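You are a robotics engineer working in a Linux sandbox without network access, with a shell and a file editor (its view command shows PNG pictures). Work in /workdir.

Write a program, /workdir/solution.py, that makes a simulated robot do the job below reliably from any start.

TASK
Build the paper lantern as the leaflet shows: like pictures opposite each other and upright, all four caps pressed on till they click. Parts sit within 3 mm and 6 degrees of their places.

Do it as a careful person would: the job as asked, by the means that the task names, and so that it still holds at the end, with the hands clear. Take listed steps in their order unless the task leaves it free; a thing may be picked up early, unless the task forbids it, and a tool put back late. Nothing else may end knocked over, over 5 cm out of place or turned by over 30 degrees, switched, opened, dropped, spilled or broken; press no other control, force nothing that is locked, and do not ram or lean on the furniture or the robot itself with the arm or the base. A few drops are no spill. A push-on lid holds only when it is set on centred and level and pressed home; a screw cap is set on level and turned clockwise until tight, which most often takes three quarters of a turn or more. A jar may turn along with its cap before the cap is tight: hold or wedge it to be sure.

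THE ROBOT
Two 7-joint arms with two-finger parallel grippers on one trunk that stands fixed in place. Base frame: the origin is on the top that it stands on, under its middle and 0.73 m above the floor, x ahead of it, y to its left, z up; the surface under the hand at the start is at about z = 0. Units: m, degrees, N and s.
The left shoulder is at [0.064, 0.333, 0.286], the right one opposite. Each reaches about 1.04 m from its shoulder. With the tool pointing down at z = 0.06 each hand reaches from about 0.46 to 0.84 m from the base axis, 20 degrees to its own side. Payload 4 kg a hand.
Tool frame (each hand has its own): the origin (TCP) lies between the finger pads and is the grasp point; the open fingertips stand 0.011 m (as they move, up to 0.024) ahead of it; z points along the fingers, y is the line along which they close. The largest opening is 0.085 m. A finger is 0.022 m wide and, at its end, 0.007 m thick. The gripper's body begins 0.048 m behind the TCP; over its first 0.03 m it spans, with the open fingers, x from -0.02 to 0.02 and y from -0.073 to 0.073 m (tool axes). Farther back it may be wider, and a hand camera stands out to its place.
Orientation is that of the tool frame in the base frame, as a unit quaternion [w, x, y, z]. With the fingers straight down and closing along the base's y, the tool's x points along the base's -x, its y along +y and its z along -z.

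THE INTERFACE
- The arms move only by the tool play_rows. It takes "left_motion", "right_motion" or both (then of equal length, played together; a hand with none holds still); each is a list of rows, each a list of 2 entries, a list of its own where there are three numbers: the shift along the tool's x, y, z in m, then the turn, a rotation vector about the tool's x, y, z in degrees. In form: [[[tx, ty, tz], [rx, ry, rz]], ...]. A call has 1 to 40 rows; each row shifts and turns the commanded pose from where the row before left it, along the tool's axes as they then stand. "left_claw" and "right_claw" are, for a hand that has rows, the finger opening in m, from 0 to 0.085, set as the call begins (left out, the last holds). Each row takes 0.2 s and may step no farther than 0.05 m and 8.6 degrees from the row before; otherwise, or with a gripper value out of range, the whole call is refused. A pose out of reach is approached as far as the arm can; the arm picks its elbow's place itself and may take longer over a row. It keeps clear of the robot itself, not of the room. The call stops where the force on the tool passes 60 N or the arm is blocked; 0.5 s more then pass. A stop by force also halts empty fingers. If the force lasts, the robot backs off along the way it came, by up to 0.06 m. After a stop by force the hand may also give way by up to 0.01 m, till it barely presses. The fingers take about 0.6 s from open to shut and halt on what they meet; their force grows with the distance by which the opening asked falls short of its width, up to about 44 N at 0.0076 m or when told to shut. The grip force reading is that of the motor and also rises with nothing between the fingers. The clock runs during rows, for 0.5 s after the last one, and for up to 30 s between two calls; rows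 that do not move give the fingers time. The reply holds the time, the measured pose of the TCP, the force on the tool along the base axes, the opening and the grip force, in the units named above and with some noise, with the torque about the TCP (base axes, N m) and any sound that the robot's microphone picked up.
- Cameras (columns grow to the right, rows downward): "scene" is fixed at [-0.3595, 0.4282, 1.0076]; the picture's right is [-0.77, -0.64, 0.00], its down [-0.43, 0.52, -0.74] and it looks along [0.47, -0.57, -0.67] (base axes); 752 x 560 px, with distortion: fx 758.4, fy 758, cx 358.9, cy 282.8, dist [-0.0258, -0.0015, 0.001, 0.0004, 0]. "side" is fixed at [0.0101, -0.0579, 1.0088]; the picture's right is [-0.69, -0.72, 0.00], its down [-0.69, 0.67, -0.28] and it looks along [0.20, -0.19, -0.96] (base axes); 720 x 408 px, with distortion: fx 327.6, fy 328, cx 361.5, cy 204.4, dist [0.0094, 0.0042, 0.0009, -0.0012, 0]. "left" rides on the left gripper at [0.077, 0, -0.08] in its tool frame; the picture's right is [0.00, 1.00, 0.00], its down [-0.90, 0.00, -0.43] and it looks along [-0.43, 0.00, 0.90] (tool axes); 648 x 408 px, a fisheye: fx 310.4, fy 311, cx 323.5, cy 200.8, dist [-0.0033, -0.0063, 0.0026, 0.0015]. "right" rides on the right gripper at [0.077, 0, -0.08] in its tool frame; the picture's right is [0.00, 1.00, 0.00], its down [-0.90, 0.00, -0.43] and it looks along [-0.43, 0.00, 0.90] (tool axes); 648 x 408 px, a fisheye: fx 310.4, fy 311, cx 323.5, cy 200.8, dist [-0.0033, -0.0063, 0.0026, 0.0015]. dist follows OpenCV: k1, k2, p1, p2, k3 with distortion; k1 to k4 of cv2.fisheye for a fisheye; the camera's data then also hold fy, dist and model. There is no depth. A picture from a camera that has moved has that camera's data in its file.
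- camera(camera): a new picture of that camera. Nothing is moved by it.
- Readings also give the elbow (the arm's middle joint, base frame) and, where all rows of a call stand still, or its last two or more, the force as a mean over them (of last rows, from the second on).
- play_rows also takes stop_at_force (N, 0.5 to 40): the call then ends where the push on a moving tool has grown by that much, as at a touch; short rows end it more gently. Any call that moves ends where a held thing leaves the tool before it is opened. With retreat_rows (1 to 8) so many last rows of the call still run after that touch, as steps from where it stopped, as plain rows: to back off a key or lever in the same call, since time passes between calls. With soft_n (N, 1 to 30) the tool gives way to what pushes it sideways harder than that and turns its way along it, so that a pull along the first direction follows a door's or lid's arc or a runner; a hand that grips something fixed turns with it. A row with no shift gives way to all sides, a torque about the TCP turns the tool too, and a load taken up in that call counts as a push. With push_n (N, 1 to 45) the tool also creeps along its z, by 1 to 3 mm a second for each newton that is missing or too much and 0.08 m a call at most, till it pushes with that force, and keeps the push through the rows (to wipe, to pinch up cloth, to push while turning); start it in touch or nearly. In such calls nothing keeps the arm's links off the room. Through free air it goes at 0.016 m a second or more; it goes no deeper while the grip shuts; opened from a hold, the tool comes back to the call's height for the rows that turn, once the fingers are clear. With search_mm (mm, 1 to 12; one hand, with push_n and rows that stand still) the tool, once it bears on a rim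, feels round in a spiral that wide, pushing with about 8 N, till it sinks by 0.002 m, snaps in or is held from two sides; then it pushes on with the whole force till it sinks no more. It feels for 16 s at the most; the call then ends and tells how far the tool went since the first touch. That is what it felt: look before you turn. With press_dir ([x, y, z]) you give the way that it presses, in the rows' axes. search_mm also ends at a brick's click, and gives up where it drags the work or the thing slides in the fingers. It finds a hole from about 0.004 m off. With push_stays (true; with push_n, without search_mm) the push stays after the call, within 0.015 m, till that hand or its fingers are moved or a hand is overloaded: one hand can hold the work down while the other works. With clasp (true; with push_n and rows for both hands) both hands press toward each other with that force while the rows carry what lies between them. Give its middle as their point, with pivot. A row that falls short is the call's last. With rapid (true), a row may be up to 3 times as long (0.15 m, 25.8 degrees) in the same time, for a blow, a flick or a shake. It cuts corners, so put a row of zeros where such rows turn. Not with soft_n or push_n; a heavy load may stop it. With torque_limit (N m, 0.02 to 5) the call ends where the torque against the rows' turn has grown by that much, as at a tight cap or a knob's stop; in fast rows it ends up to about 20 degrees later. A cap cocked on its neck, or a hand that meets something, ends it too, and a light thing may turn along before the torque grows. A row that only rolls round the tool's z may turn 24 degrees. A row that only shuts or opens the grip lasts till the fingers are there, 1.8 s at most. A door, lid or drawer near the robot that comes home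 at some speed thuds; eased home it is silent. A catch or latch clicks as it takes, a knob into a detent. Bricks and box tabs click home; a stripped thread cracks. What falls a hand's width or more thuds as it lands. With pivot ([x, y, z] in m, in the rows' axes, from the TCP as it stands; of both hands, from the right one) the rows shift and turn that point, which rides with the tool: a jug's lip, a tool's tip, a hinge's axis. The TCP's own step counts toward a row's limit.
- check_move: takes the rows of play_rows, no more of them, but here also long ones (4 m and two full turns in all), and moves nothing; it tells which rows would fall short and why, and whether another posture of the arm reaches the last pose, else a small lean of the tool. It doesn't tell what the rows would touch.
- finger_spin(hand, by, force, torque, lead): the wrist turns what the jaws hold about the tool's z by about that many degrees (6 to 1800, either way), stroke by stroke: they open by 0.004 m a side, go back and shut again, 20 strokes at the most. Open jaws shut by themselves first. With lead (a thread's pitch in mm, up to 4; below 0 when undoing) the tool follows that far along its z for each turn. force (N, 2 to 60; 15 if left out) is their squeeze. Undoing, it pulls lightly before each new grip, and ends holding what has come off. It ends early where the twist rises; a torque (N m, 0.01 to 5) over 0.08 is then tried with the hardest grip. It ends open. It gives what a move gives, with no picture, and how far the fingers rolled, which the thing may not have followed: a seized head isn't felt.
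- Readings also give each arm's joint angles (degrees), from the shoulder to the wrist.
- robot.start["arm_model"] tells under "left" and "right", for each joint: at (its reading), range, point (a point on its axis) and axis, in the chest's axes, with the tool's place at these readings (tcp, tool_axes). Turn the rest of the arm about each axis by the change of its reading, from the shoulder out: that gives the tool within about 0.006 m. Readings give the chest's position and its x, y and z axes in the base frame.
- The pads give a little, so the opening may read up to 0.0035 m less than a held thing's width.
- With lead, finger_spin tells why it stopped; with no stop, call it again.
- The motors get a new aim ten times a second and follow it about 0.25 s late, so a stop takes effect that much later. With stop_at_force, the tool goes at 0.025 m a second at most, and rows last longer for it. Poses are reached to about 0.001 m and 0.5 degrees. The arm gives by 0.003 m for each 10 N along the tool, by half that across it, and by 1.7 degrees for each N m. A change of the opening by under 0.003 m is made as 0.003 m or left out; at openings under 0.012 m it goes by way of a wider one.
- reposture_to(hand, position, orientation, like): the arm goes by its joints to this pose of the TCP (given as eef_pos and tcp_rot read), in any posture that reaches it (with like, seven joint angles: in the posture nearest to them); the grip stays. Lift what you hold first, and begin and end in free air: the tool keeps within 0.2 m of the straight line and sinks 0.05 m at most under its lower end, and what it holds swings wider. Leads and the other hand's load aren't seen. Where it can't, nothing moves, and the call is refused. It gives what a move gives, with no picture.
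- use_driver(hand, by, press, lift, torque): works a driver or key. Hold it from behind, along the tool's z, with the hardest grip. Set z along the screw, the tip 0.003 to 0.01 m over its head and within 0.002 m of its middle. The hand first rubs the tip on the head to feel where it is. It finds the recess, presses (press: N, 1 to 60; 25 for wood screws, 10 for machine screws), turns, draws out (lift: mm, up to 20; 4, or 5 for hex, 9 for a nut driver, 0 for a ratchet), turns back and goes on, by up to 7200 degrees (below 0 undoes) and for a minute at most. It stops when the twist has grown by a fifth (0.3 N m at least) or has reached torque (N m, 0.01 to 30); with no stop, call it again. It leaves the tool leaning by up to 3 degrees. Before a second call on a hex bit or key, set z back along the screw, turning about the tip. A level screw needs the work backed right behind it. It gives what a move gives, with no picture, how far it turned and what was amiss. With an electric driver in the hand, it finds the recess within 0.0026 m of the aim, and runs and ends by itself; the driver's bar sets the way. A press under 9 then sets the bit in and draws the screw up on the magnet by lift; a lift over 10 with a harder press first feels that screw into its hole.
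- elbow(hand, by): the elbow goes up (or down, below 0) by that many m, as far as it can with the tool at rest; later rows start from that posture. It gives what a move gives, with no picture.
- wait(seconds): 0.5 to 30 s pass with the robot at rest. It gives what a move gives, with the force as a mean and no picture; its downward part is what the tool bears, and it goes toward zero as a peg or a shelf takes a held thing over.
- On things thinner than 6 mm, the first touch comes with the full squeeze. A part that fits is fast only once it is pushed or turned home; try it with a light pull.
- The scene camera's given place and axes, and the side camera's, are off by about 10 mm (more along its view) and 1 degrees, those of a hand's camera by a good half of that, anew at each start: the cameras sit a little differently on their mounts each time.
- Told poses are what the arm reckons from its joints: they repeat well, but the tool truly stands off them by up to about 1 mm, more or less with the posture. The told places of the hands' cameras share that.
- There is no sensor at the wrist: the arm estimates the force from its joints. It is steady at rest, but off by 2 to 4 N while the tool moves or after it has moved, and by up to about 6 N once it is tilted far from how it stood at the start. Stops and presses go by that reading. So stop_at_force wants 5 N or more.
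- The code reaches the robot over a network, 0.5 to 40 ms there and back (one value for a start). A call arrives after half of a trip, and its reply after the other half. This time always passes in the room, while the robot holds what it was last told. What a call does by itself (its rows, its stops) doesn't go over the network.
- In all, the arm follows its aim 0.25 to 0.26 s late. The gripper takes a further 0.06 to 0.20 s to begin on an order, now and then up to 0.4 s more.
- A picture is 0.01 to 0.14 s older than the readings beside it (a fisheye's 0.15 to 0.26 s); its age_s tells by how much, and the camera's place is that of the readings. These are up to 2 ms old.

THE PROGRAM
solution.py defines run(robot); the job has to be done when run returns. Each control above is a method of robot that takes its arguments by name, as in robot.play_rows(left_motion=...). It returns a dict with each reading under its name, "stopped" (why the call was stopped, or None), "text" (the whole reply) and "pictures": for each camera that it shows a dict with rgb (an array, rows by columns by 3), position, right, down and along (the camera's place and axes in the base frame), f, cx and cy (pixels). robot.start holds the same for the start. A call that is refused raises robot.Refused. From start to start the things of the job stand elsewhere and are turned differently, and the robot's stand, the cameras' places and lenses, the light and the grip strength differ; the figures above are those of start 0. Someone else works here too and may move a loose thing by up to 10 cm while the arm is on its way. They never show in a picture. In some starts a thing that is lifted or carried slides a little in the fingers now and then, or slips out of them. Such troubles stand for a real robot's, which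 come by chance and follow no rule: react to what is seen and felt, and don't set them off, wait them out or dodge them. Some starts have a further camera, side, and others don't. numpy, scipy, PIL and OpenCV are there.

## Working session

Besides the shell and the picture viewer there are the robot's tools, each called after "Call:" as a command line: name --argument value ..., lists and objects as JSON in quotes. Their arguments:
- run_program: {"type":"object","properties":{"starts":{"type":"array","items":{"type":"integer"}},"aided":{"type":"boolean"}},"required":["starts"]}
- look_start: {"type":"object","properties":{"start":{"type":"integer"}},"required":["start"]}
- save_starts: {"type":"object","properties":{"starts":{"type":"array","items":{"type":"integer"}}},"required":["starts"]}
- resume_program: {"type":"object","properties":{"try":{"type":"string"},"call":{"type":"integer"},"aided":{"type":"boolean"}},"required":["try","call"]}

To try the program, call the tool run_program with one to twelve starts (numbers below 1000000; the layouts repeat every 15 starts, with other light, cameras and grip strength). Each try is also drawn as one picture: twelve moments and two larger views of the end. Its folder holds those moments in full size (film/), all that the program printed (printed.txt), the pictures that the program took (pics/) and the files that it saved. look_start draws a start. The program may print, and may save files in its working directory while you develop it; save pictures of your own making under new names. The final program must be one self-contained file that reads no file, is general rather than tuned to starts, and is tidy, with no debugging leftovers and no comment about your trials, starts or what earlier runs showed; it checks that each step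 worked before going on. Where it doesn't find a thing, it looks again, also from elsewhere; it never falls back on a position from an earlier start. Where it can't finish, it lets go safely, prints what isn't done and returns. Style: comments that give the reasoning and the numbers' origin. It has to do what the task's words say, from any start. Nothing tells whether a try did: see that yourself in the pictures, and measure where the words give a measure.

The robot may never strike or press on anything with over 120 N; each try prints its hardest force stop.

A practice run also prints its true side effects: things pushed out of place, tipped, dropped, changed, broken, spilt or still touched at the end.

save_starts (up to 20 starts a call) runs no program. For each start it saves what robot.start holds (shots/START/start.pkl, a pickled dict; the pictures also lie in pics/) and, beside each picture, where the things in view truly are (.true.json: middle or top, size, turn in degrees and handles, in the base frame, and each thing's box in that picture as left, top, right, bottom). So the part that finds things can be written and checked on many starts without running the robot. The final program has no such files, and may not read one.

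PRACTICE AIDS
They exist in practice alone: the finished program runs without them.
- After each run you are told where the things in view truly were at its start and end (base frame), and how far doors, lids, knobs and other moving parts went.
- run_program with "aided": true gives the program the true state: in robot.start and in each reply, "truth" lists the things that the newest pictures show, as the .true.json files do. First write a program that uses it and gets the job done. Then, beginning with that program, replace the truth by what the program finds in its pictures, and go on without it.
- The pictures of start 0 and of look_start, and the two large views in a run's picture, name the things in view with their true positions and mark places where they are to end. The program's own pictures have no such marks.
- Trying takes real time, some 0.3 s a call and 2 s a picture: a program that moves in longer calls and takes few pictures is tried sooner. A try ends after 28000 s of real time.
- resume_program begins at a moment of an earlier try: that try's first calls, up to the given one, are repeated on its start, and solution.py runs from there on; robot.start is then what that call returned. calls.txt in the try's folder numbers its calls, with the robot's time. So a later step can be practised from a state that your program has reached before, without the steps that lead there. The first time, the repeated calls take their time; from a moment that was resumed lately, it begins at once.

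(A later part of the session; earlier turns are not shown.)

```bash
cd /workdir && cat src/70_job.py
```

```text
# --------------------------------------------------------------------------------------- building

# The leaflet's steps: the kind of part, its picture, and which of the base's seats for that kind it takes.
STEPS = [('candle', None, [0]), ('post', None, [0, 1, 2, 3]), ('panel', 'toadstool', [0, 2]), ('panel', 'fir', [1, 3]),
         ('crown', None, [0]), ('cap', None, [0, 1, 2, 3])]
# How a part may be off between the pads, which leave it free in their own plane only.
IN_HAND = (0.0007, 0.0003, 0.001, 0.3, 1.2, 0)
TURNED = (0.001, 0.0003, 0.0005, 0.3, 4, 0)         # its height is known by touch
SHIFTED = (0.0015, 0.0003, 0.0015, 0.3, 0.3, 0)     # its turn was seen by the other hand
SLID = (0.004, 0.0003, 0.006, 0.3, 6, 0)
# Where a part is tried in turn, along the tool's x and y. The second try is set on the rim on purpose: that
# tells how far the part has slid (a panel is spared it, as the other hand sees that). The camera judges x
# less well, as it looks at the part from that side.
RETRIES = [(0, 0), (0, 0.007), (0, 0), (0.0015, 0), (-0.0015, 0), (0, 0.0012), (0, -0.0012), (0.003, 0), (-0.003, 0)]
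PATIENCE = 30       # mishaps after which the job is given up


class Builder:
    def __init__(self, cell):
        self.cell, self.base = cell, cell.base
        self.clicked = []           # caps that were heard to click
        self.silent = []            # caps, once for each press that gave no click
        self.move = None            # the move under way
        self.aim = None             # the tool pose that it is making for
        self.refused_by = []        # hosts that the part in hand would not go into
        self.misses = 0             # how often in a row a part seemed to be out of its place
        self.missed = []            # parts in the lantern, once for each time that they were gone for in vain

    def build(self):
        for _ in range(PATIENCE):
            try:
                self.recover()
                while self.undone():
                    self.advance()
                return self.check_lantern()
            except Trouble as trouble:
                print('Going on after this:', trouble)
                self.note(trouble)
        raise Stuck('too many things went wrong')

    def undone(self):
        """The steps that are not done, each as a name, its loose parts and its free seats."""
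        taken, steps = [thing.seat for thing in self.cell.things], []
        for kind, picture, numbers in STEPS:
            seats = [self.base.seats[kind][number] for number in numbers]
            parts = [part for part in self.cell.all(kind) if part.picture == picture]
            placed = [part for part in parts if part.seat in seats]
            if kind == 'cap' and (unpressed := [cap for cap in placed if not cap.built_in]):
                steps.append(('press the caps', unpressed, []))
            if len(placed) < len(seats):
                steps.append((' '.join(filter(None, ('put in', str(len(seats) - len(placed)), picture, kind))),
                              [part for part in parts if part not in placed],
                              [seat for seat in seats if seat not in taken]))
        return steps

    def advance(self):
        _, parts, seats = self.undone()[0]
        if not parts:
            raise Stuck('a part is missing')
        if not seats:
            return self.press(parts[0])
        for part in self.cell.family(self.base)[1:]:
            part.built_in |= part.kind != 'cap' and part.seat in self.base.seats[part.kind]
        move = self.move = self.choose(parts, seats)
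        if move.hand.held is None:
            self.fetch(move)
        self.deliver(move)
        self.move = None
        self.check_part(move)

    # ------------------------------------------------------------------------------ choosing

    def choose(self, parts, seats):
        """The next move. A part that has strayed or sits askew comes first, as it may be in the way of the rest."""
        cell = self.cell
        held = [[hand.held] for hand in cell.hands if hand.held is not None]
        first = [part for part in parts if part.host is self.base or part.strayed]
        for some in held or [[part] for part in first] + [[part for part in parts if part not in first]]:
            if some and some[0].host is self.base and self.missed.count(some[0]) > 2:
                self.leave(some[0], seats)
            if some and (move := self.plan(some, seats, some[0] in parts)):
                return move
        part = (held or [first or parts])[0][0]
        if self.refused_by or any(hand.barred for hand in cell.hands):
            for failures in (self.refused_by, *(hand.barred for hand in cell.hands)):
                failures.clear()
            raise Trouble(f'every way with the {part.kind} has failed once')
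        if part.host is self.base:
            self.leave(part, seats)
        if not part.strayed:
            part.strayed = True
            raise Trouble(f'none of the usual grips serves for the {part.kind}')
        for clasp in clasps(cell, part) if part.kind == 'panel' and not held else ():
            if self.leads_on(clasp, seats, 1) or self.leads_on(clasp, seats, 2):
                clasp.stand_up()
                raise Trouble('the panel had to be stood up')
        if part.host is None and not held and self.shove(part):
            cell.lose(part)
            raise Trouble(f'the {part.kind} lay awkwardly and had to be pushed aside')
        raise Stuck(f'neither arm can bring the {part.kind} to its place')

    def leave(self, part, seats):
        """Gives up on a part that seems askew in the lantern; the last check tells whether it really is."""
        part.seat = min(seats, key=lambda seat: length(place_of(seat.pose) - part.place))
        raise Trouble(f'the {part.kind} cannot be gripped again and stays as it is')

    def plan(self, parts, seats, wanted):
        """A move straight into the lantern if there is one, else to where the part can be gripped anew."""
        move = best_move(self.cell.hands, parts, seats) if wanted and self.base not in self.refused_by else None
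        for further in (1, 2) if wanted else (0,):
            move = move or next(filter(None, (self.way_down(part, seats, further) for part in parts)), None)
        return move

    def way_down(self, part, seats=(), further=0, upright=False):
        """The best move that sets a part down outside the lantern, or None.

        If further is given, so many more moves at most have to bring it on to one of the seats. A
        post that lies awkwardly needs two: it is laid where it can be stood up in its rack.
        """
        spare = [seat for seat in self.cell.spare_seats(part) if seat.host not in self.refused_by
                 and (seat.pose[2, 2] > 0.9 or not upright)]
        moves = filter(None, (next(moves, None) for moves in offers_for(self.cell.hands, part, spare)))
        moves = sorted(moves, key=lambda move: move.cost + 90 * (move.goal[2, 2] < 0.9)
                       + 150 * length(place_of(move.goal) - part.place))
        return next((move for move in moves
                     if (not further or self.leads_on(move, seats, further)) and move.path() is not None), None)

    def leads_on(self, move, seats, further):
        """Whether a part could go on to one of the seats from where a move leaves it."""
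        cell, things, there = self.cell, self.cell.things, Thing(move.thing.kind, move.landing, move.seat)
        cell.things, there.strayed = [there if thing is move.thing else thing for thing in things], move.thing.strayed
        onward = (self.way_down(there, seats, further - 1, upright=True) if further > 1
                  else best_move(cell.hands, [there], seats))
        cell.things = things
        return onward is not None

    # ----------------------------------------------------------------------------- one part

    def shove(self, part):
        """Pushes a part to where the hands have more room, and tells whether there was a way to do so."""
        for push, hand in itertools.product(pushes_for(self.cell.hands, part, self.cell.table), self.cell.hands):
            for over, behind, *_, end, risen in ways_to_push(hand, part, push)[:4]:
                try:
                    hand.go(over, 0)
                except OutOfReach:
                    continue
                if hand.can_follow([behind, end, risen]):
                    self.cell.doubted = part.place
                    if not hand.feel(behind, 8):
                        hand.feel(end, 10)
                    hand.straight(shift(z=0.05) @ hand.tool, 0.015)
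                    return True
        return False

    def fetch(self, move):
        cell, hand, thing, handling = self.cell, move.hand, move.thing, HANDLING[move.thing.kind]
        self.aim = thing.pose @ move.grip
        hand.go(self.aim @ shift(z=-handling.standoff), opening_for(thing))
        views, group = [hand.steady_look()], cell.family(thing.host or thing)
        score = best_fit(views, group, cell.things, [(group[0].pose, STEADY, 5), (group[0].pose, FLAT, 12)])
        if thing.host:
            ways = [(thing.pose, PLAY.get(thing.kind, SNUG), 5)]
            score = min(score, best_fit(views, [thing], cell.things, ways, thing.pose) + 0.15)
        # A poor picture must not outweigh a second look for ever.
        if score < 0.5 / (1 + 0.5 * self.misses) and filling(views, group, cell.things)[1] > SPECK:
            self.misses += 1
            if thing.strayed and thing.host is None:        # it may lie in another attitude than was thought
                cell.lose(thing)
            raise Trouble(f'the {thing.kind} is not where it was')
        self.misses, self.aim = 0, thing.pose @ move.grip
        pick, rise = self.aim, lift_height(thing)
        if not hand.can_follow([pick, shift(z=rise) @ pick]):
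            raise OutOfReach(f'the {hand.side} arm cannot take the {thing.kind} that way')
        path = move.path()
        if path is None or not hand.can_follow([pick, *thinned(np.vstack(path)), move.goal @ move.grip]):
            self.aim = move.goal @ move.grip
            raise OutOfReach(f'the {hand.side} arm cannot bring the {thing.kind} to its place that way')
        hand.settle(pick @ shift(z=-handling.standoff + 0.015))
        if hand.feel(pick, 8):
            hand.barred.append(pick)
            raise Trouble(f'the fingers met something on their way to the {thing.kind}')
        hand.settle(pick)
        back = thing.host and Move(hand, thing, move.grip, thing.seat, inverse(thing.seat.pose) @ thing.pose, 0)
        hand.grasp(thing, move.grip)
        hand.straight(shift(z=rise) @ hand.tool, 0.015)
        self.look_at_held(hand)
        if back and apart(move.grip, hand.grip)[0] > 0.015:     # half of the hold is gone: it would fall on the way
            hand.straight(shift(z=rise) @ back.goal @ hand.grip, 0.005)
            self.deliver(back)
            raise Trouble(f'the {thing.kind} had slid in the fingers and was put back')

    def fit_held(self, hand, views, touched):
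        """Fits the held part to its own hand's picture, and tells whether all looks as it was thought to be.

        The camera sees the plane of the pads edge-on, so a slide and a turn look much alike. They
        are told apart only once the part has touched down, and given a free rein only then, or
        when the picture does not fit at all.
        """
        things, thing, before, frame = self.cell.things, hand.held, hand.held.pose, hand.pads
        turned = frame @ turn('y', (0, -5, 5, -12, 12, -25, 25, -45, 45)) @ inverse(frame) @ before
        if touched:
            score = best_fit(views, [thing], things, [(pose, TURNED, 12) for pose in turned[:5]], frame, 0.05, 0.9)
        else:
            slid = (*turned[3:], shift(z=-0.005) @ before, shift(z=-0.014) @ before) * (thing.kind != 'cap')
            ways = [(before, IN_HAND, 6)] + [(pose, SLID, 12) for pose in slid]
            score = best_fit(views, [thing], things, ways, frame, 0.25, 0.5)
        return score > 0.85 and near(before, thing.pose, 0.003, 2)

    def fit_face(self, hand, views):
        """Has the other hand look at a held panel's face. One that has turned would prise the posts apart.

        The two arms agree to about 2 mm only, so what is found counts only if it is farther off
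        than that, and the holding hand's own picture then has the last word on the shift.
        """
        panel, frame = hand.held, hand.pads
        if view := hand.other.view_of_face(panel):
            face = Thing('panel', panel.pose, solids=face_of(panel.picture))
            things = [face if thing is panel else thing for thing in self.cell.things]
            turned = frame @ turn('y', (0, -10, 10, -20, 20, -32, 32)) @ inverse(frame) @ panel.pose
            ways = [(shift(z=z) @ pose, SLID, 12) for z in (0, -0.014, -0.028, 0.014, 0.028) for pose in turned]
            best_fit([view], [face], things, ways, frame, bonus=0.02)
            score = best_fit([view], [face], things, [(face.pose, SLID, 6)], frame)
            if score > 0.4 and not near(panel.pose, face.pose, 0.003, 1.5):
                best_fit(views, [panel], self.cell.things, [(face.pose, SHIFTED, 6)], frame)

    def look_at_held(self, hand, host=None, touched=False):
        """Corrects how the held part sits in the fingers and, in the same picture, where its host stands."""
        cell, thing, views = self.cell, hand.held, [hand.steady_look()]
        as_thought = self.fit_held(hand, views, touched)
        if thing.kind == 'panel' and (host is not None or not as_thought):
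            self.fit_face(hand, views)
        hand.grip = inverse(thing.pose) @ hand.tool
        if host is not None:
            ways = [(host.pose, (0.001, 0.001, 0, 0, 0, 0.5), 6), (host.pose, FLAT, 12)]
            group = cell.family(host)
            if filling(views, group, cell.things)[1] > SPECK and best_fit(
                    views, group, cell.things, ways, bonus=0.25) < 0.35 / (1 + self.misses):
                self.misses += 1
                raise Trouble(f'the {host.kind} is not where it was')

    def deliver(self, move):
        hand, thing, handling = move.hand, move.thing, HANDLING[move.thing.kind]
        self.aim, clicks = move.goal @ hand.grip, self.cell.clicks
        self.check_hold(move)
        hand.go(shift(z=move.seat.entry + handling.hover) @ self.aim)
        self.check_hold(move)
        self.put_in(move)
        hand.held, thing.pose, thing.seat = None, move.landing, move.seat
        self.refused_by, self.misses = [], 0
        hand.set_fingers(handling.width + 0.014)
        hand.straight(hand.tool @ shift(z=-handling.standoff), 0.02)
        if thing.kind == 'cap' and thing.host is self.base and self.cell.clicks > clicks:
            self.clicked.append(thing)

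    def check_hold(self, move):
        """Fingers that have closed further hold a cap by its dome, where it tilts: it has to be gripped anew."""
        if move.thing.kind == 'cap' and move.seat.host and move.hand.reading('opening') < move.hand.gripped - 0.0008:
            self.refused_by.append(move.seat.host)
            raise Trouble('the cap has slid in the fingers')

    def put_in(self, move):
        """Lowers the held part into its seat until it touches. One that stops early is lifted and tried again.

        A cap is let go just above the bead of its pin, and pressed afterwards. A panel that catches by
        one corner turns in the fingers from about 6 N on and would prise the posts apart, so it creeps in.
        """
        hand, thing, seat, handling = move.hand, move.thing, move.seat, HANDLING[move.thing.kind]
        end = 0.003 if thing.kind == 'cap' and seat.host is self.base else (move.landing - move.goal)[2, 3] - 0.004
        for attempt, offset in enumerate(RETRIES):
            if attempt != 1:
                self.look_at_held(hand, seat.host, attempt > 1)
            elif thing.kind == 'panel':
                continue
            home = shift(*hand.tool[:2, :2] @ offset) @ move.goal @ hand.grip
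            hand.settle(shift(z=seat.entry + handling.hover) @ home)
            stopped = handling.sag > 0.01 and hand.feel(shift(z=seat.entry + 0.011) @ home, 8)
            if not stopped:
                hand.settle(shift(z=seat.entry + 0.011) @ home)
                stopped = thing.kind == 'panel' and hand.creep(shift(z=seat.entry - 0.007) @ home, 3 + 0.5 * attempt)
            if not stopped:
                hand.feel(shift(z=end) @ home, handling.push)
            height = thing.place[2] - move.goal[2, 3]
            if seat.host is None or height < min(0.7 * seat.entry, handling.hover):
                return
            if height > seat.entry - 0.005:         # it stands on the rim, which tells how far it has slid
                end -= max(0, height - seat.entry) * (end < 0)
                thing.pose = shift(z=seat.entry - height) @ thing.pose
                hand.grip, height = inverse(thing.pose) @ hand.tool, seat.entry
            hand.straight(shift(z=seat.entry + handling.hover - height) @ hand.tool, 0.015)
        self.refused_by.append(seat.host)
        raise Trouble(f'the {thing.kind} does not go into the {seat.host.kind}')

    def press(self, cap):
        """Presses a cap home with the shut fingertips: in a grip it would ride up between the pads.

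        A cap clicks at 14 to 21 N and sinks by 1.3 mm as it does. The arm gives about 0.6 mm for each newton.
        """
        cell, top = self.cell, cap.place + (0, 0, CAP_HEIGHT)
        hands = sorted(cell.hands, key=lambda hand: length(place_of(hand.tool) - top))
        hand = next((hand for hand in hands if hand.aim_at(top, fingertips(0) + 0.025, 0)), None)
        if hand is None:
            raise Stuck('neither arm can press a cap')
        tool = hand.tool
        edge = np.clip(-0.05 * tool[2, :2], -0.007, 0.007)      # a leaning hand presses with its lower edge
        tool[:3, 3] = top - tool[:3, :3] @ (*edge, fingertips(0))
        hand.play([STILL] * 3, 0)
        hand.settle(shift(z=0.016) @ tool)
        clicks, sunk = cell.clicks, 0
        hand.feel(shift(z=0.005) @ tool, 8)
        hand.play([STILL] * 3)
        at_rest = hand.reading('contact_force')[2]
        while sunk < 0.04 and hand.tool[2, 3] > tool[2, 3] - 0.006:
            aim = tool.copy()
            aim[2, 3], sunk = hand.tool[2, 3] - 0.003, sunk + 0.003
            hand.play(rows_through([hand.tool, aim]) + [STILL] * 2)
            if cell.clicks > clicks and cap not in self.clicked:
                self.clicked.append(cap)
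            if hand.reading('contact_force')[2] - at_rest > (24 if cap in self.clicked else 38):
                break
        bare = hand.tool[2, 3] < tool[2, 3] - 0.006
        hand.straight(shift(z=sunk + 0.03) @ hand.tool, 0.015)
        self.silent += [cap] * (cap not in self.clicked)
        cap.built_in = cap in self.clicked or self.silent.count(cap) > 2
        if not cap.built_in:
            cell.doubted = cap.place
            if bare:
                cell.lose(cap)
            raise Trouble('the fingers met no cap' if bare else 'a cap did not click')

    # ------------------------------------------------------------------------------- checks

    def check_part(self, move):
        """Looks at a part that was let go, from above and from its outer side."""
        cell, thing, views = self.cell, move.thing, [move.hand.steady_look()]
        cell.doubted = thing.place
        if thing.kind == 'cap' and thing.host is None:      # let go from over the table, it may roll or tip
            cell.lose(thing)
            return cell.review(thing.place)
        if thing.host is self.base:
            x, y, _ = thing.middle - self.base.place
            outward = np.degrees(np.arctan2(y, x)) if np.hypot(x, y) > 0.02 else 180
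            views += filter(None, [move.hand.view_of(thing.middle, 0.15, 45, outward)])
        checked = [thing.host] * (thing.host is not None) + [thing] * (thing not in self.clicked)
        if not all(cell.verify(views, each) for each in checked):
            raise Trouble(f'the {thing.kind} is not where it was put')
        if move.seat.host is self.base and thing.seat is not move.seat:
            raise Trouble(f'the {thing.kind} does not sit right')
        cell.doubted = None

    def check_lantern(self):
        """Looks at the finished lantern from two corners, and gives what is amiss."""
        cell = self.cell
        views = cell.look_round(self.base.place + (0, 0, 0.1), 0.17, yaw_of(self.base.pose) + np.array([45, 225]), 55)
        amiss = ['a cap was not heard to click' for cap in cell.all('cap') if cap not in self.clicked]
        for part in cell.family(self.base):
            filled, pixels = filling(views, [part], cell.things)
            if pixels > SPECK and filled < 0.4 and part.kind != 'candle':     # the candle stands in the shade
                amiss.append(f'a {part.kind} does not show in its place')
            if part.host is self.base and not stands_in(part, part.seat):
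                amiss.append(f'a {part.kind} sits askew')
            picture, upright = picture_on(views, part, cell.things) if part.kind == 'panel' else (None, 0)
            if picture not in (None, part.picture) or upright < -6:
                amiss.append(f'the place of an upright {part.picture} shows something else')
        return amiss

    # ------------------------------------------------------------------------------ mishaps

    def note(self, trouble):
        """Learns from a move that failed: a pose is not tried again, or its place is looked at."""
        if self.move is not None and isinstance(trouble, OutOfReach):
            self.move.hand.barred.append(self.aim)
        elif self.move is not None:
            self.cell.doubted = self.move.thing.middle
            self.missed += [self.move.thing] * (self.move.thing.host is self.base)

    def recover(self):
        """Takes the hand out of the work the way that it came in, and brings the model up to date."""
        cell, move, self.move = self.cell, self.move, None
        if move is not None:
            hand, handling = move.hand, HANDLING[move.thing.kind]
            if hand.held is None:
                hand.set_fingers(max(hand.reading('opening'), handling.width + 0.014))
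            ways_out = [hand.tool @ shift(z=-0.06)] * (hand.held is None) + [shift(z=0.03) @ hand.tool]
            free = hand.room().allows(np.array(ways_out), hand.tool_balls(), 0)
            if free.any():
                hand.straight(ways_out[free.argmax()], 0.015)
        if cell.doubted is not None or cell.lost:
            cell.review(cell.lost[0][0].place if cell.doubted is None else cell.doubted)

    def put_away(self):
        """Sets down what is still in a hand: in a spare place, or else wherever it touches first."""
        for hand in self.cell.hands:
            try:
                self.refused_by = []
                if hand.held is not None and (move := self.way_down(hand.held)):
                    self.deliver(move)
            except Trouble as trouble:
                print('While setting a part down:', trouble)
            if hand.held is not None:
                hand.held = None
                hand.feel(shift(z=-hand.tool[2, 3]) @ hand.tool, 8)
                hand.set_fingers(hand.reading('opening') + 0.014)
                hand.straight(hand.tool @ shift(z=-0.06))


def run(robot):
    cell, builder = Cell(robot), None
    try:
        cell.survey()
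        cell.inspect('post')
        cell.inspect('panel')
        builder = Builder(cell)
        amiss = builder.build()
        print('Not done: ' + ', '.join(amiss) if amiss else 'The lantern is built.')
    except Exception as reason:         # whatever ended the job, the hands have to let go safely
        print('Cannot finish:', reason)
        print('Not done:', ', '.join(step[0] for step in builder.undone()) if builder else 'all steps')
    try:
        if builder:
            builder.put_away()
        for hand in cell.hands:
            hand.park()
    except Trouble as trouble:
        print('The hands could not be taken clear:', trouble)
```

```bash
cd /workdir && cat src/40_plans.py; cat dev/cases.py; cat dev/common.py
```

```text
# -------------------------------------------------------------------------------- choosing a grip

class Handling:
    """How one kind of part is held and put in."""

    def __init__(self, width, spots, others, yaws, standoff, sag, push, twins, rests):
        self.width = width          # between the pads
        self.spots = spots          # where the middle of the pads' last 22 mm may lie
        self.others = others        # more such spots, best first, for a part that has strayed
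        self.yaws = yaws            # directions in which the fingers may close on it
        self.standoff = standoff    # the hand looks from so far behind the grip, clear of the part
        self.sag = sag              # so far it can slide down in the fingers and still be held
        self.hover = sag + 0.010    # it is lifted so far over what held it, and waits so far over its seat
        self.push = push            # the force that tells that it goes no farther into its seat
        self.twins = [turn('z', yaw) for yaw in twins]      # turns that leave it the same
        self.rests = rests          # attitudes in which it may be set down on the table


def on_axis(*heights):
    return [shift(z=height) for height in heights]


def on_bars(*offsets):
    return [turn('z', yaw) @ shift(x, 0.061, 0.006) for x in offsets for yaw in QUARTERS]


ROUND = range(0, 360, 30)
STANDING, LYING = np.eye(4), turn('x', 90)
DROPPED = shift(z=0.009)    # leaning fingers may reach below a cap, which is then let go from up to this high
HANDLING = {
    'candle': Handling(0.040, on_axis(0.034), on_axis(0.044, 0.022), ROUND,
                       0.075, 0.018, 8, ROUND, [STANDING, LYING]),
    'post': Handling(0.020, on_axis(0.123), on_axis(0.085, 0.105, 0.065, 0.136, 0.045, 0.026), QUARTERS,
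                     0.080, 0.028, 12, [0], [LYING]),
    'panel': Handling(0.005, [shift(x, 0, 0.110) for x in (0, -0.015, 0.015)],
                      [shift(x, 0, z) for z in (0.114, 0.08) for x in (-0.036, 0.036)], (0, 180),
                      0.075, 0.028, 12, (0, 180), []),
    'crown': Handling(0.030, on_bars(0, -0.012, 0.012), on_bars(-0.026, 0.026), (0, 180),
                      0.075, 0.008, 12, QUARTERS, [STANDING]),
    'cap': Handling(0.022, on_axis(0.008), [], ROUND, 0.055, 0.008, 8, ROUND, [DROPPED, DROPPED @ LYING]),
}
STEEPEST = 70       # a hand that leans more sees too little of the seat, and its wrist comes near the table


def twins_of(part):
    """Turns that leave a part the same; a round one may have any yaw."""
    return turn('z', np.arange(0, 360, 2)) if part.solids[0].round else HANDLING[part.kind].twins


def opening_for(thing):
    """A part that has fallen often lies close to something, so the fingers go down closer to it."""
    return HANDLING[thing.kind].width + (0.009 if thing.strayed else 0.022)


def grips(thing):
    """Tool poses in the thing's frame that grip it as it lies, and how awkward each is.

    The hand may lean about the line that the fingers close along; that keeps the pads flat on the
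    part and brings places near the arm's foot or far from it within reach.
    """
    handling, found, costs = HANDLING[thing.kind], [], []
    pad = fingertips(handling.width) - 0.011
    corners = [(x, y, pad + 0.011) for x in (-0.011, 0.011) for y in (-handling.width / 2, handling.width / 2)]
    spots, yaws = [(spot, 0, 0) for spot in handling.spots], handling.yaws
    if thing.strayed:       # it may lie in a tight place, so it gets more choice
        spots += [(spot, 0, 10 + 3 * rank) for rank, spot in enumerate(handling.others)]
        if thing.solids[0].round:
            spots, yaws = spots + [(handling.spots[0], aside, 15) for aside in (-0.005, 0.005)], range(0, 360, 10)
    rest = shift(z=-thing.lowest) @ thing.pose if thing.kind == 'cap' else thing.laid_flat(thing.pose)
    for (spot, aside, cost), yaw, lean in itertools.product(spots, yaws, range(-180, 180, 15)):
        tool = rest @ spot @ turn('z', yaw) @ DOWN @ turn('y', lean) @ shift(aside, 0, -pad)
        rise = max(0, 0.002 - carry(tool, corners)[:, 2].min())         # fingertips stay off what it rests on
        grip = inverse(rest) @ shift(z=rise) @ tool
        tool = thing.pose @ grip
        if lean_of(tool) < STEEPEST and abs(tool[2, 1]) < 0.85 and rise < 0.0125:
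            found.append(grip)
            costs.append(cost + lean_of(tool) + 600 * abs((inverse(spot) @ shift())[0, 3]))
    return np.array(found).reshape(-1, 4, 4), np.array(costs)


def held_balls(thing, grip):
    """A held thing, also as it would hang had it slid, as balls of no size in the tool frame.

    grip is the tool's pose in the thing's frame.
    """
    skin = thing.skin()
    points = carry(inverse(grip), np.vstack([skin, skin[skin[:, 2] < 0.015] - (0, 0, HANDLING[thing.kind].sag)]))
    return np.c_[points, np.zeros(len(points))]


def way_in(tool, handling, rise):
    """The straight moves at a grip or a release: backed off, there, and risen with the part."""
    return np.stack([tool @ shift(z=-handling.standoff), tool @ shift(z=-handling.standoff / 2), tool,
                     shift(z=rise / 2) @ tool, shift(z=rise) @ tool], -3)


def lift_height(thing):
    """How far a thing has to go straight up to come free of what it stands in."""
    return HANDLING[thing.kind].hover + (0.01 if thing.seat is None else thing.seat.entry)


class Move:
    """One way to bring a thing to a seat: grip is the tool's pose in the thing's frame, twin the
    turn by which the thing ends up in its seat."""

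    def __init__(self, hand, thing, grip, seat, twin, cost):
        self.hand, self.thing, self.grip, self.seat, self.twin, self.cost = hand, thing, grip, seat, twin, cost

    @property
    def goal(self):
        return self.seat.pose @ self.twin

    @property
    def landing(self):
        """Where the thing comes to rest when it is let go."""
        return self.goal if self.seat.host else self.thing.laid_flat(self.goal)

    def path(self):
        """The free path of the tool from over the thing to over its seat, or None."""
        room, handling = self.hand.room([self.thing], planning=True), HANDLING[self.thing.kind]
        ends = [shift(z=lift_height(self.thing) * (self.hand.held is not self.thing)) @ self.thing.pose,
                shift(z=self.seat.entry + handling.hover) @ self.goal]
        balls = np.vstack([hand_balls(handling.width), held_balls(self.thing, self.grip)])
        return room.route(*room.arm.solve(np.array(ends) @ self.grip), balls, self.thing)


def usable_grips(hand, room, thing):
    """The grips that a hand can take, their costs and their joint angles. room must not hold the thing."""
    handling = HANDLING[thing.kind]
    if hand.held is thing:
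        return hand.grip[None], np.zeros(1), room.arm.solve(way_in(hand.tool[None], handling, 0)[:, 2:])
    balls = hand_balls(opening_for(thing))
    held, costs = grips(thing)
    picks = way_in(thing.pose @ held, handling, lift_height(thing))
    itself = gaps_to([thing], carry(picks[:, :3], balls[:, :3]), balls[:, 3]).min((1, 2)) > 0.001
    good = itself & room.allows(picks, balls, 0.001).all(1)
    return held[good], costs[good], room.arm.solve(picks[good])


def moves_to(hand, room, thing, usable, seat):
    """The moves by which one hand may bring a thing to a seat, best first.

    Both ends are tested here, the path between them is not.
    """
    handling, arm = HANDLING[thing.kind], room.arm
    held, costs, picks = usable
    tools = (seat.pose @ np.array(handling.twins))[:, None] @ held
    ends = way_in(tools, handling, seat.entry + handling.hover)
    q = arm.solve(ends)
    slack = np.minimum(arm.slack(q).min(-1), arm.slack(picks).min(-1)) * (lean_of(tools) < STEEPEST)
    travel = np.abs(q[..., -1, :] - picks[:, -1]) @ (0.03, 0, 0, 0, 0.05, 0, 0.04)
    costs = costs + lean_of(tools) + travel + 1.5 * np.maximum(0, 12 - slack)
    order = [np.unravel_index(i, costs.shape) for i in np.argsort(costs, axis=None) if slack.flat[i] > 0]
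    balls = hand_balls(handling.width + 0.014)
    for first in range(0, len(order), 20):
        batch = order[first:first + 20]
        for at, clear in zip(batch, room.allows(np.array([ends[at] for at in batch]), balls, 0.001).all(1)):
            if clear and not hand.avoids(tools[at]) and not hand.avoids(thing.pose @ held[at[1]]):
                yield Move(hand, thing, held[at[1]], seat, handling.twins[at[0]], costs[at])


def offers_for(hands, thing, seats):
    """For each seat, the moves by which any hand may bring a thing there, best first."""
    able = [hand for hand in hands if hand.held is thing] or hands
    rooms = [hand.room([thing], planning=True) for hand in able]
    usable = [usable_grips(hand, room, thing) for hand, room in zip(able, rooms)]
    for seat in seats:
        moves = [moves_to(hand, room, thing, held, seat) for hand, room, held in zip(able, rooms, usable)]
        yield heapq.merge(*moves, key=lambda move: move.cost)


def roundabout(legs):
    """How much longer a path is than one straight up and straight across."""
    places = place_of(np.vstack(legs))
    across = places[-1] - places[0]
    return length(np.diff(places, axis=0)).sum() - length(across[:2]) - abs(across[2])


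def best_move(hands, things, seats, patience=12):
    """The move to make next, when any of the things may go to any of the seats; or None.

    All things are paired with seats at once, so that the last ones are still within one arm's
    reach. The hardest pair goes first, while there is most room round the seats. A long way round
    counts against a move, as a part is at risk for as long as it is carried.
    """
    offers = {(row, column): moves for row, thing in enumerate(things)
              for column, moves in enumerate(offers_for(hands, thing, seats))}
    pools, free = {pair: list(itertools.islice(moves, 1)) for pair, moves in offers.items()}, []
    for _ in range(patience):
        best = {pair: min(pool, key=lambda move: move.cost) for pair, pool in pools.items() if pool}
        costs = np.full((len(things), len(seats)), 1000.0)
        for pair, move in best.items():
            costs[pair] = move.cost
        pairs = [pair for pair in zip(*linear_sum_assignment(costs ** 2)) if pair in best]
        if not pairs:
            break
        pair = max(pairs, key=lambda pair: costs[pair])
        move = best[pair]
        if move in free:
            return move
        if (legs := move.path()) is None:
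            pools[pair].remove(move)
        else:
            free.append(move)
            move.cost += 200 * max(0, roundabout(legs) - 0.1)
        pools[pair] += itertools.islice(offers[pair], 1)
    return min(free, key=lambda move: move.cost, default=None)


def pushes_for(hands, thing, table):
    """The pushes over the table that would bring a thing to where it can be gripped, best first."""
    rooms, body, found = [hand.room([thing], planning=True) for hand in hands], carry(thing.pose, thing.core()), []
    least = min(0, gaps_to(rooms[0].things, body, 0, table=False).min()) - 0.002      # it may slide along a wall
    for heading, distance in itertools.product(range(0, 360, 15), (0.04, 0.08)):
        push = distance * turn('z', heading)[:3, 0]
        there = Thing(thing.kind, shift(*push) @ thing.pose)
        swept = body + np.linspace(0, push, 6)[:, None]
        inside = table.solids[0].half - np.abs(carry(inverse(table.pose), [there.middle])[0])
        if inside[:2].min() > 0.04 and gaps_to(rooms[0].things, swept, 0, table=False).min() > least:
            choice = sum(len(usable_grips(hand, room, there)[0]) for hand, room in zip(hands, rooms))
            found += [(np.log1p(choice) - 15 * distance, push)] * (choice > 0)
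    return [push for _, push in sorted(found, key=lambda entry: -entry[0])]


def ways_to_push(hand, thing, push):
    """Stacks of tool poses in which the shut fingertips come down behind a thing, push it and rise; best first."""
    ahead, balls, body = unit(push), hand_balls(0), carry(thing.pose, thing.skin(0.008))
    leans, bearings, rolls = np.array([(lean, bearing, roll) for lean in (0, 15, 30, 45, 60)
                                       for bearing in (ROUND if lean else [0]) for roll in ROUND]).T
    tools = turn('z', bearings) @ turn('y', leans) @ turn('z', rolls) @ DOWN @ shift(z=-fingertips(0))
    centres, radii = carry(tools, balls[:, :3]), balls[:, 3]
    lift = thing.lowest + 0.003 - (centres[..., 2] - radii).min(1)
    touching = centres[..., 2] - radii + lift[:, None] < body[:, 2].max()
    back = np.where(touching, centres @ ahead + radii, -1).max(1) - ((body - thing.middle) @ ahead).min() + 0.005
    tools[:, :3, 3] += thing.middle * (1, 1, 0) - back[:, None] * ahead + lift[:, None] * (0, 0, 1)
    stops = np.array([shift(*(share * (push + 0.005 * ahead) + (0, 0, up))) for share, up in
                      ((0, 0.05), (0, 0), (0.33, 0), (0.67, 0), (1, 0), (1, 0.05))])
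    ways = (stops @ tools[:, None])[np.argsort(leans - 30 * np.abs(tools[:, :3, 1] @ ahead))]      # flat side ahead
    return ways[hand.room([thing], planning=True).allows(ways, balls, 0.001).all(1)]
import sys; sys.path.insert(0,'dev')
from common import *
def cases(pat='runs/*/fall*.pkl'):
    seen=[]
    for f in sorted(glob.glob(pat)):
        d=pickle.load(open(f,'rb')); s=int(f.split('start')[1].split('/')[0]); c=laid_out(s%15)
        T=[Thing(k,p.copy()) for k,p,_,_ in d['things']]
        for t,x in zip(T,d['things']):
            t.picture=x[2]
            if x[3] is not None: t.seat=Seat(T[x[3]],inverse(T[x[3]].pose)@t.pose,0.014)
        p=T[d['n']]; p.strayed=True
        c.things=[t for t in T if t is p or t.kind!='panel' or t.host]
        yield f.split('/')[1][4:]+f[-5],c,p
def plan_view(c,p,scale=420,extra=()):
    im=np.full((400,400,3),235,np.uint8); o=np.r_[0.3,np.clip(p.middle[1],-0.2,0.2)]
    px=lambda P:np.int32(np.c_[200-(P[:,1]-o[1])*scale,200-(P[:,0]-o[0])*scale])
    cv2.fillConvexPoly(im,cv2.convexHull(px(carry(c.table.pose,c.table.solids[0].points))),(230,200,170))
    col={'brown':(40,50,90),'orange':(60,140,230),'wood':(120,200,220),'white':(255,255,255)}
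    for t in sorted(c.things,key=lambda t:(t is p,t.middle[2]))+list(extra):
        for s in t.solids:
            if not s.mark:
                h=cv2.convexHull(px(carry(t.pose,s.points)))
                if t is p or t in extra: cv2.polylines(im,[h],True,(0,0,255) if t is p else (0,160,0),1)
                else: cv2.fillConvexPoly(im,h,col.get(s.colour,(0,0,0))); cv2.polylines(im,[h],True,(0,0,0),1)
    for t in (p,*extra):
        a=px(carry(t.pose,[(0,0,0.065),(0,0,0.13)])); cv2.line(im,tuple(a[0].tolist()),tuple(a[1].tolist()),(0,0,255),1)
    for q in [h.arm.foot for h in c.hands]+[np.zeros(3)]: cv2.circle(im,tuple(px(q[None])[0].tolist()),int(0.05*scale),(90,90,90),-1)
    return im
if __name__=='__main__':
    ims=[]
    for name,c,p in cases():
        im=plan_view(c,p); cv2.putText(im,'%s t%.0f z%.0f'%(name,np.degrees(np.arccos(abs(p.pose[2,1]))),p.middle[2]*1e3),(5,15),0,0.5,(0,0,0)); ims.append(im)
    mont(ims,5,400,'/tmp/m.png')
import sys,pickle,json,glob,time,os; sys.path.insert(0,'/workdir'); sys.path.insert(0,'/workdir/dev')
from solution import *
from mont import mont
np.set_printoptions(precision=3,suppress=True,linewidth=200)
NAMES={'lantern base':'base','battery candle':'candle','grooved post':'post','toadstool panel':'panel','fir panel':'panel','crown frame':'crown','post cap':'cap','panel rack':'panel rack','paper lantern leaflet':'leaflet'}
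def truth_things(L,racks=True):
    T=[]
    for t in L:
        k=NAMES.get(t['name'])
        if not k: continue
        c=t['centre']; th=Thing(k,on_table(c[0],c[1],t['yaw'],c[2]-t['size'][2]/2 if k in('post','panel') or c[2]>0.04 and k!='leaflet' else 0))
        if k=='panel': th.picture=t['name'].split()[0]
        T.append(th)
    P=[t for t in T if t.kind=='post']
    if racks and len(P)==4:
        xy=np.array([p.place[:2] for p in P]); d=np.linalg.svd(xy-xy.mean(0))[2][0]
        T.append(Thing('post rack',on_table(*xy.mean(0),np.degrees(np.arctan2(d[1],d[0])))))
    return T
def seat_up(T):
    for t in T:
        R=[r for r in T if r.kind==t.kind+' rack']
        if R: t.seat=Seat(R[0],inverse(R[0].pose)@t.pose,SEATS[R[0].kind][t.kind][1])
    return T
def layout(s):
    seen={}
    files=[f for ss in range(s%15,60,15) for f in glob.glob(f'/workdir/shots/{ss}/pics/*.true.json')]
    L=[t for f in files for t in json.load(open(f))['things']]
    for f in glob.glob('/workdir/dev/extra_truth/%d_*.json'%(s%15)): L+=json.load(open(f))
    for t in L:
        if not any(k[0]==t['name'] and np.linalg.norm(np.array(k[1])-t['centre'])<0.01 for k in seen): seen[(t['name'],tuple(t['centre']))]=t
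    return truth_things(list(seen.values()))
def draw(view,things,scale=2,im=None,col=(255,0,255)):
    if im is None: im=cv2.resize(view.rgb,None,fx=scale,fy=scale,interpolation=cv2.INTER_CUBIC)[:,:,::-1].copy()
    for th in things:
        for s in th.solids:
            P=carry(th.pose,s.points); eye=place_of(view.pose); d=unit(P.mean(0)-eye); a=unit(np.cross(d,[0.3,0.5,0.8])); b=np.cross(d,a)
            r=P-eye; z=r@d
            if z.min()<=0.001: continue
            h=ConvexHull(np.c_[r@a/z,r@b/z]).vertices
            for i,j in zip(h,np.roll(h,1)):
                uv=view.pixels(np.linspace(P[i],P[j],8)); cv2.polylines(im,[np.int32(((uv+.5)*scale-.5)*16)],False,col,1,cv2.LINE_AA,4)
    return im
_m=pickle.load(open('/workdir/shots/0/start.pkl','rb'))
ARMS={k:Arm(_m['arm_model'][k],np.array(_m['chest position'])) for k in('left','right')}
class FakeHand:
    def __init__(s): s.mount=np.eye(4); s.doubt=0.007
def tool_of(st,h):
    w,x,y,z=st[h+'_tcp_rot']; T=shift(*st[h+'_eef_pos']); T[:3,:3]=Rotation.from_quat([x,y,z,w]).as_matrix(); return T
def mkview(d,hands):
    h=d['cam']; st=d['state']; B=[]
    for k,a in ARMS.items():
        hb=hand_balls(st[k+'_opening']); p,r=a.balls(np.array(st[k+'_joint angles'])*a.signs,hb); p[:len(hb)]=carry(tool_of(st,k),hb[:,:3])
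        B+=[np.c_[p,r],np.c_[np.linspace(a.foot,a.shoulder,8),np.full(8,0.05)]]
    for a,b,r in Room.MAST: B.append(np.c_[np.linspace(a,b,25),np.full(25,r)])
    return View(d,hands[h],np.vstack(B))
def classim(v):
    C={'table':(255,128,0),'brown':(0,0,255),'orange':(0,200,255),'wood':(0,255,0),'white':(255,0,255)}
    im=sum(v.colour(k)[...,None]/255*np.array(c) for k,c in C.items())
    return np.uint8(np.clip(im,0,255)*(0.3+0.7*v.clear[...,None]/255))
def full_layout(s):
    T=layout(s)
    if not any(t.kind=='panel rack' for t in T):
        P=[t for t in T if t.kind=='panel']; c=np.mean([p.place for p in P],0); T.append(Thing('panel rack',on_table(c[0],c[1],yaw_of(P[0].pose))))
    return seat_up(T)
PARK={'left':np.array([70,5,0,75,0,100,0.]),'right':np.array([-70,5,0,75,0,100,0.])}

class PlanHand:
    def __init__(s,side,T): s.side=side; s.arm=ARMS[side]; s.T=T; s.held=None; s.avoids=lambda t:False
    def room(s,without=(),planning=True):
        o='left' if s.side=='right' else 'right'; P={'left':np.array([75,5,0,75,0,100,0.]),'right':np.array([-75,5,0,75,0,100,0.])}
        return Room(s.arm,[t for t in s.T if t not in without],ARMS[o],P[o])
def load(run):
    d=pickle.load(open(f'/workdir/runs/{run}/shots.pkl','rb'))
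    F=sorted([f for f in os.listdir(f'/workdir/runs/{run}/pics') if f.endswith('.png') and not f.startswith('000')],key=lambda f:int(f.split('_')[0]))
    d['shots']=[s for s in d['shots'] if s['cam']!='scene']; F=[f for f in F if 'scene' not in f and 'side' not in f]; F=F[len(F)-len(d['shots']):]
    for s,f in zip(d['shots'],F): s['run']=run; s['file']='pics/'+f; assert s['cam'] in f,(s['n'],f)
    return {s['n']:s for s in d['shots'] if s['cam'] in('left','right')}
def shot(s):
    H={k:FakeHand() for k in('left','right')}
    for k,m in zip(H,s['mounts']): H[k].mount=m.copy(); H[k].doubt=0.003
    d=dict(s); d['rgb']=cv2.imread(f"/workdir/runs/{s['run']}/{s['file']}")[:,:,::-1].copy()
    T=[]
    for k,p,pic,host in s['things']: t=Thing(k,p.copy()); t.picture=pic; T.append(t)
    for t,x in zip(T,s['things']):
        if x[3] is not None: t.seat=Seat(T[x[3]],inverse(T[x[3]].pose)@t.pose,0.014)
    return mkview(d,H),T
def dots(view,group,things,im,scale=2):
    p,n,c=outline(view,group,things)
    if len(p):
        off,st=edges(view,p,n,c,3); met=((st>0.2)&(np.abs(off)<1.3)).any(1)
        for uv,m in zip(view.pixels(p),met): cv2.circle(im,tuple(np.int32((uv+.5)*scale-.5).tolist()),1,(0,255,0) if m else (0,0,255),-1)
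    return im
def cell_at(s):
    """A Cell with the model and readings of a saved shot; its robot cannot move."""
    class R: pass
    r=R(); r.start=dict(_m); r.start.update(s['state']); r.Refused=RuntimeError
    c=Cell(r); v,T=shot(s); c.things=T
    for h,m,k in zip(c.hands,s['mounts'],s['held']):
        h.mount=m.copy(); h.doubt=0.003
        if k is not None: h.held=T[k]; h.grip=inverse(T[k].pose)@h.tool
    for t in T:
        if t.host is not None: t.seat=c.seat_of(t) or t.seat
        t.strayed=t.pose[2,2]<0.95
    g=np.array([(x,y) for x in np.arange(0.1,0.6,0.02) for y in np.arange(-0.6,0.6,0.02)]); c.spots=g[np.argsort(length(g-(0.4,0)))]
    return c
def views_of(S,ns,c):
    H={h.side:h for h in c.hands}; V=[]
    for n in ns:
        d=dict(S[n]); d['rgb']=cv2.imread(f"/workdir/runs/{d['run']}/{d['file']}")[:,:,::-1].copy(); V.append(mkview(d,H))
    return V
def table_of(S):
    ns=list(S); first=[n for n in ns if S[n]['tag'].endswith('fetch')]; c=cell_at(S[max(n for n in ns if n<first[0])])
    return Map(views_of(S,ns[:20],c),c.things,(0.3,0),1.1,0.01).table()
def plain_views(run,lo,hi,c):
    """Views of a run without trace: the arm is reckoned from the camera's pose."""
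    V=[]
    for f in sorted(glob.glob(f'/workdir/runs/{run}/pics/*.json'),key=lambda f:int(os.path.basename(f).split('_')[0])):
        n,side=os.path.basename(f)[:-5].split('_')[:2]
        if lo<=int(n)<=hi and side in('left','right'):
            d=json.load(open(f)); d['rgb']=cv2.imread(f[:-5]+'.png')[:,:,::-1].copy(); h=[h for h in c.hands if h.side==side][0]
            cam=shift(*d['position']); cam[:3,:3]=np.array([d['right'],d['down'],d['along']]).T
            rel=shift(0.077,0,-0.08); a=np.radians(25.5); rel[:3,:3]=np.array([[0,1,0],[-np.cos(a),0,-np.sin(a)],[-np.sin(a),0,np.cos(a)]]).T
            tool=cam@inverse(rel); B=[]
            for x in c.hands:
                hb=hand_balls(0.085); p,r=x.arm.balls(x.arm.solve(tool) if x is h else x.parked,hb); B+=[np.c_[p,r],np.c_[np.linspace(x.arm.foot,x.arm.shoulder,8),np.full(8,0.05)]]
            for a,b,r in Room.MAST: B.append(np.c_[np.linspace(a,b,25),np.full(25,r)])
            v=View(d,h,np.vstack(B)); v.n=int(n); V.append(v)
    return V
def laid_out(s):
    """The cell of a layout as it was known at the first fetch."""
    r,n,pose,half=pickle.load(open('/workdir/dev/lay/lay%d.pkl'%s,'rb')); c=cell_at(load(r)[n])
    c.table=Thing('table',pose,solids=[block((*(2*half[:2]),FILM),(0,0,-FILM),'table')]); c.border=[border_of(c.table,*c.all('leaflet'))]
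    return c
```

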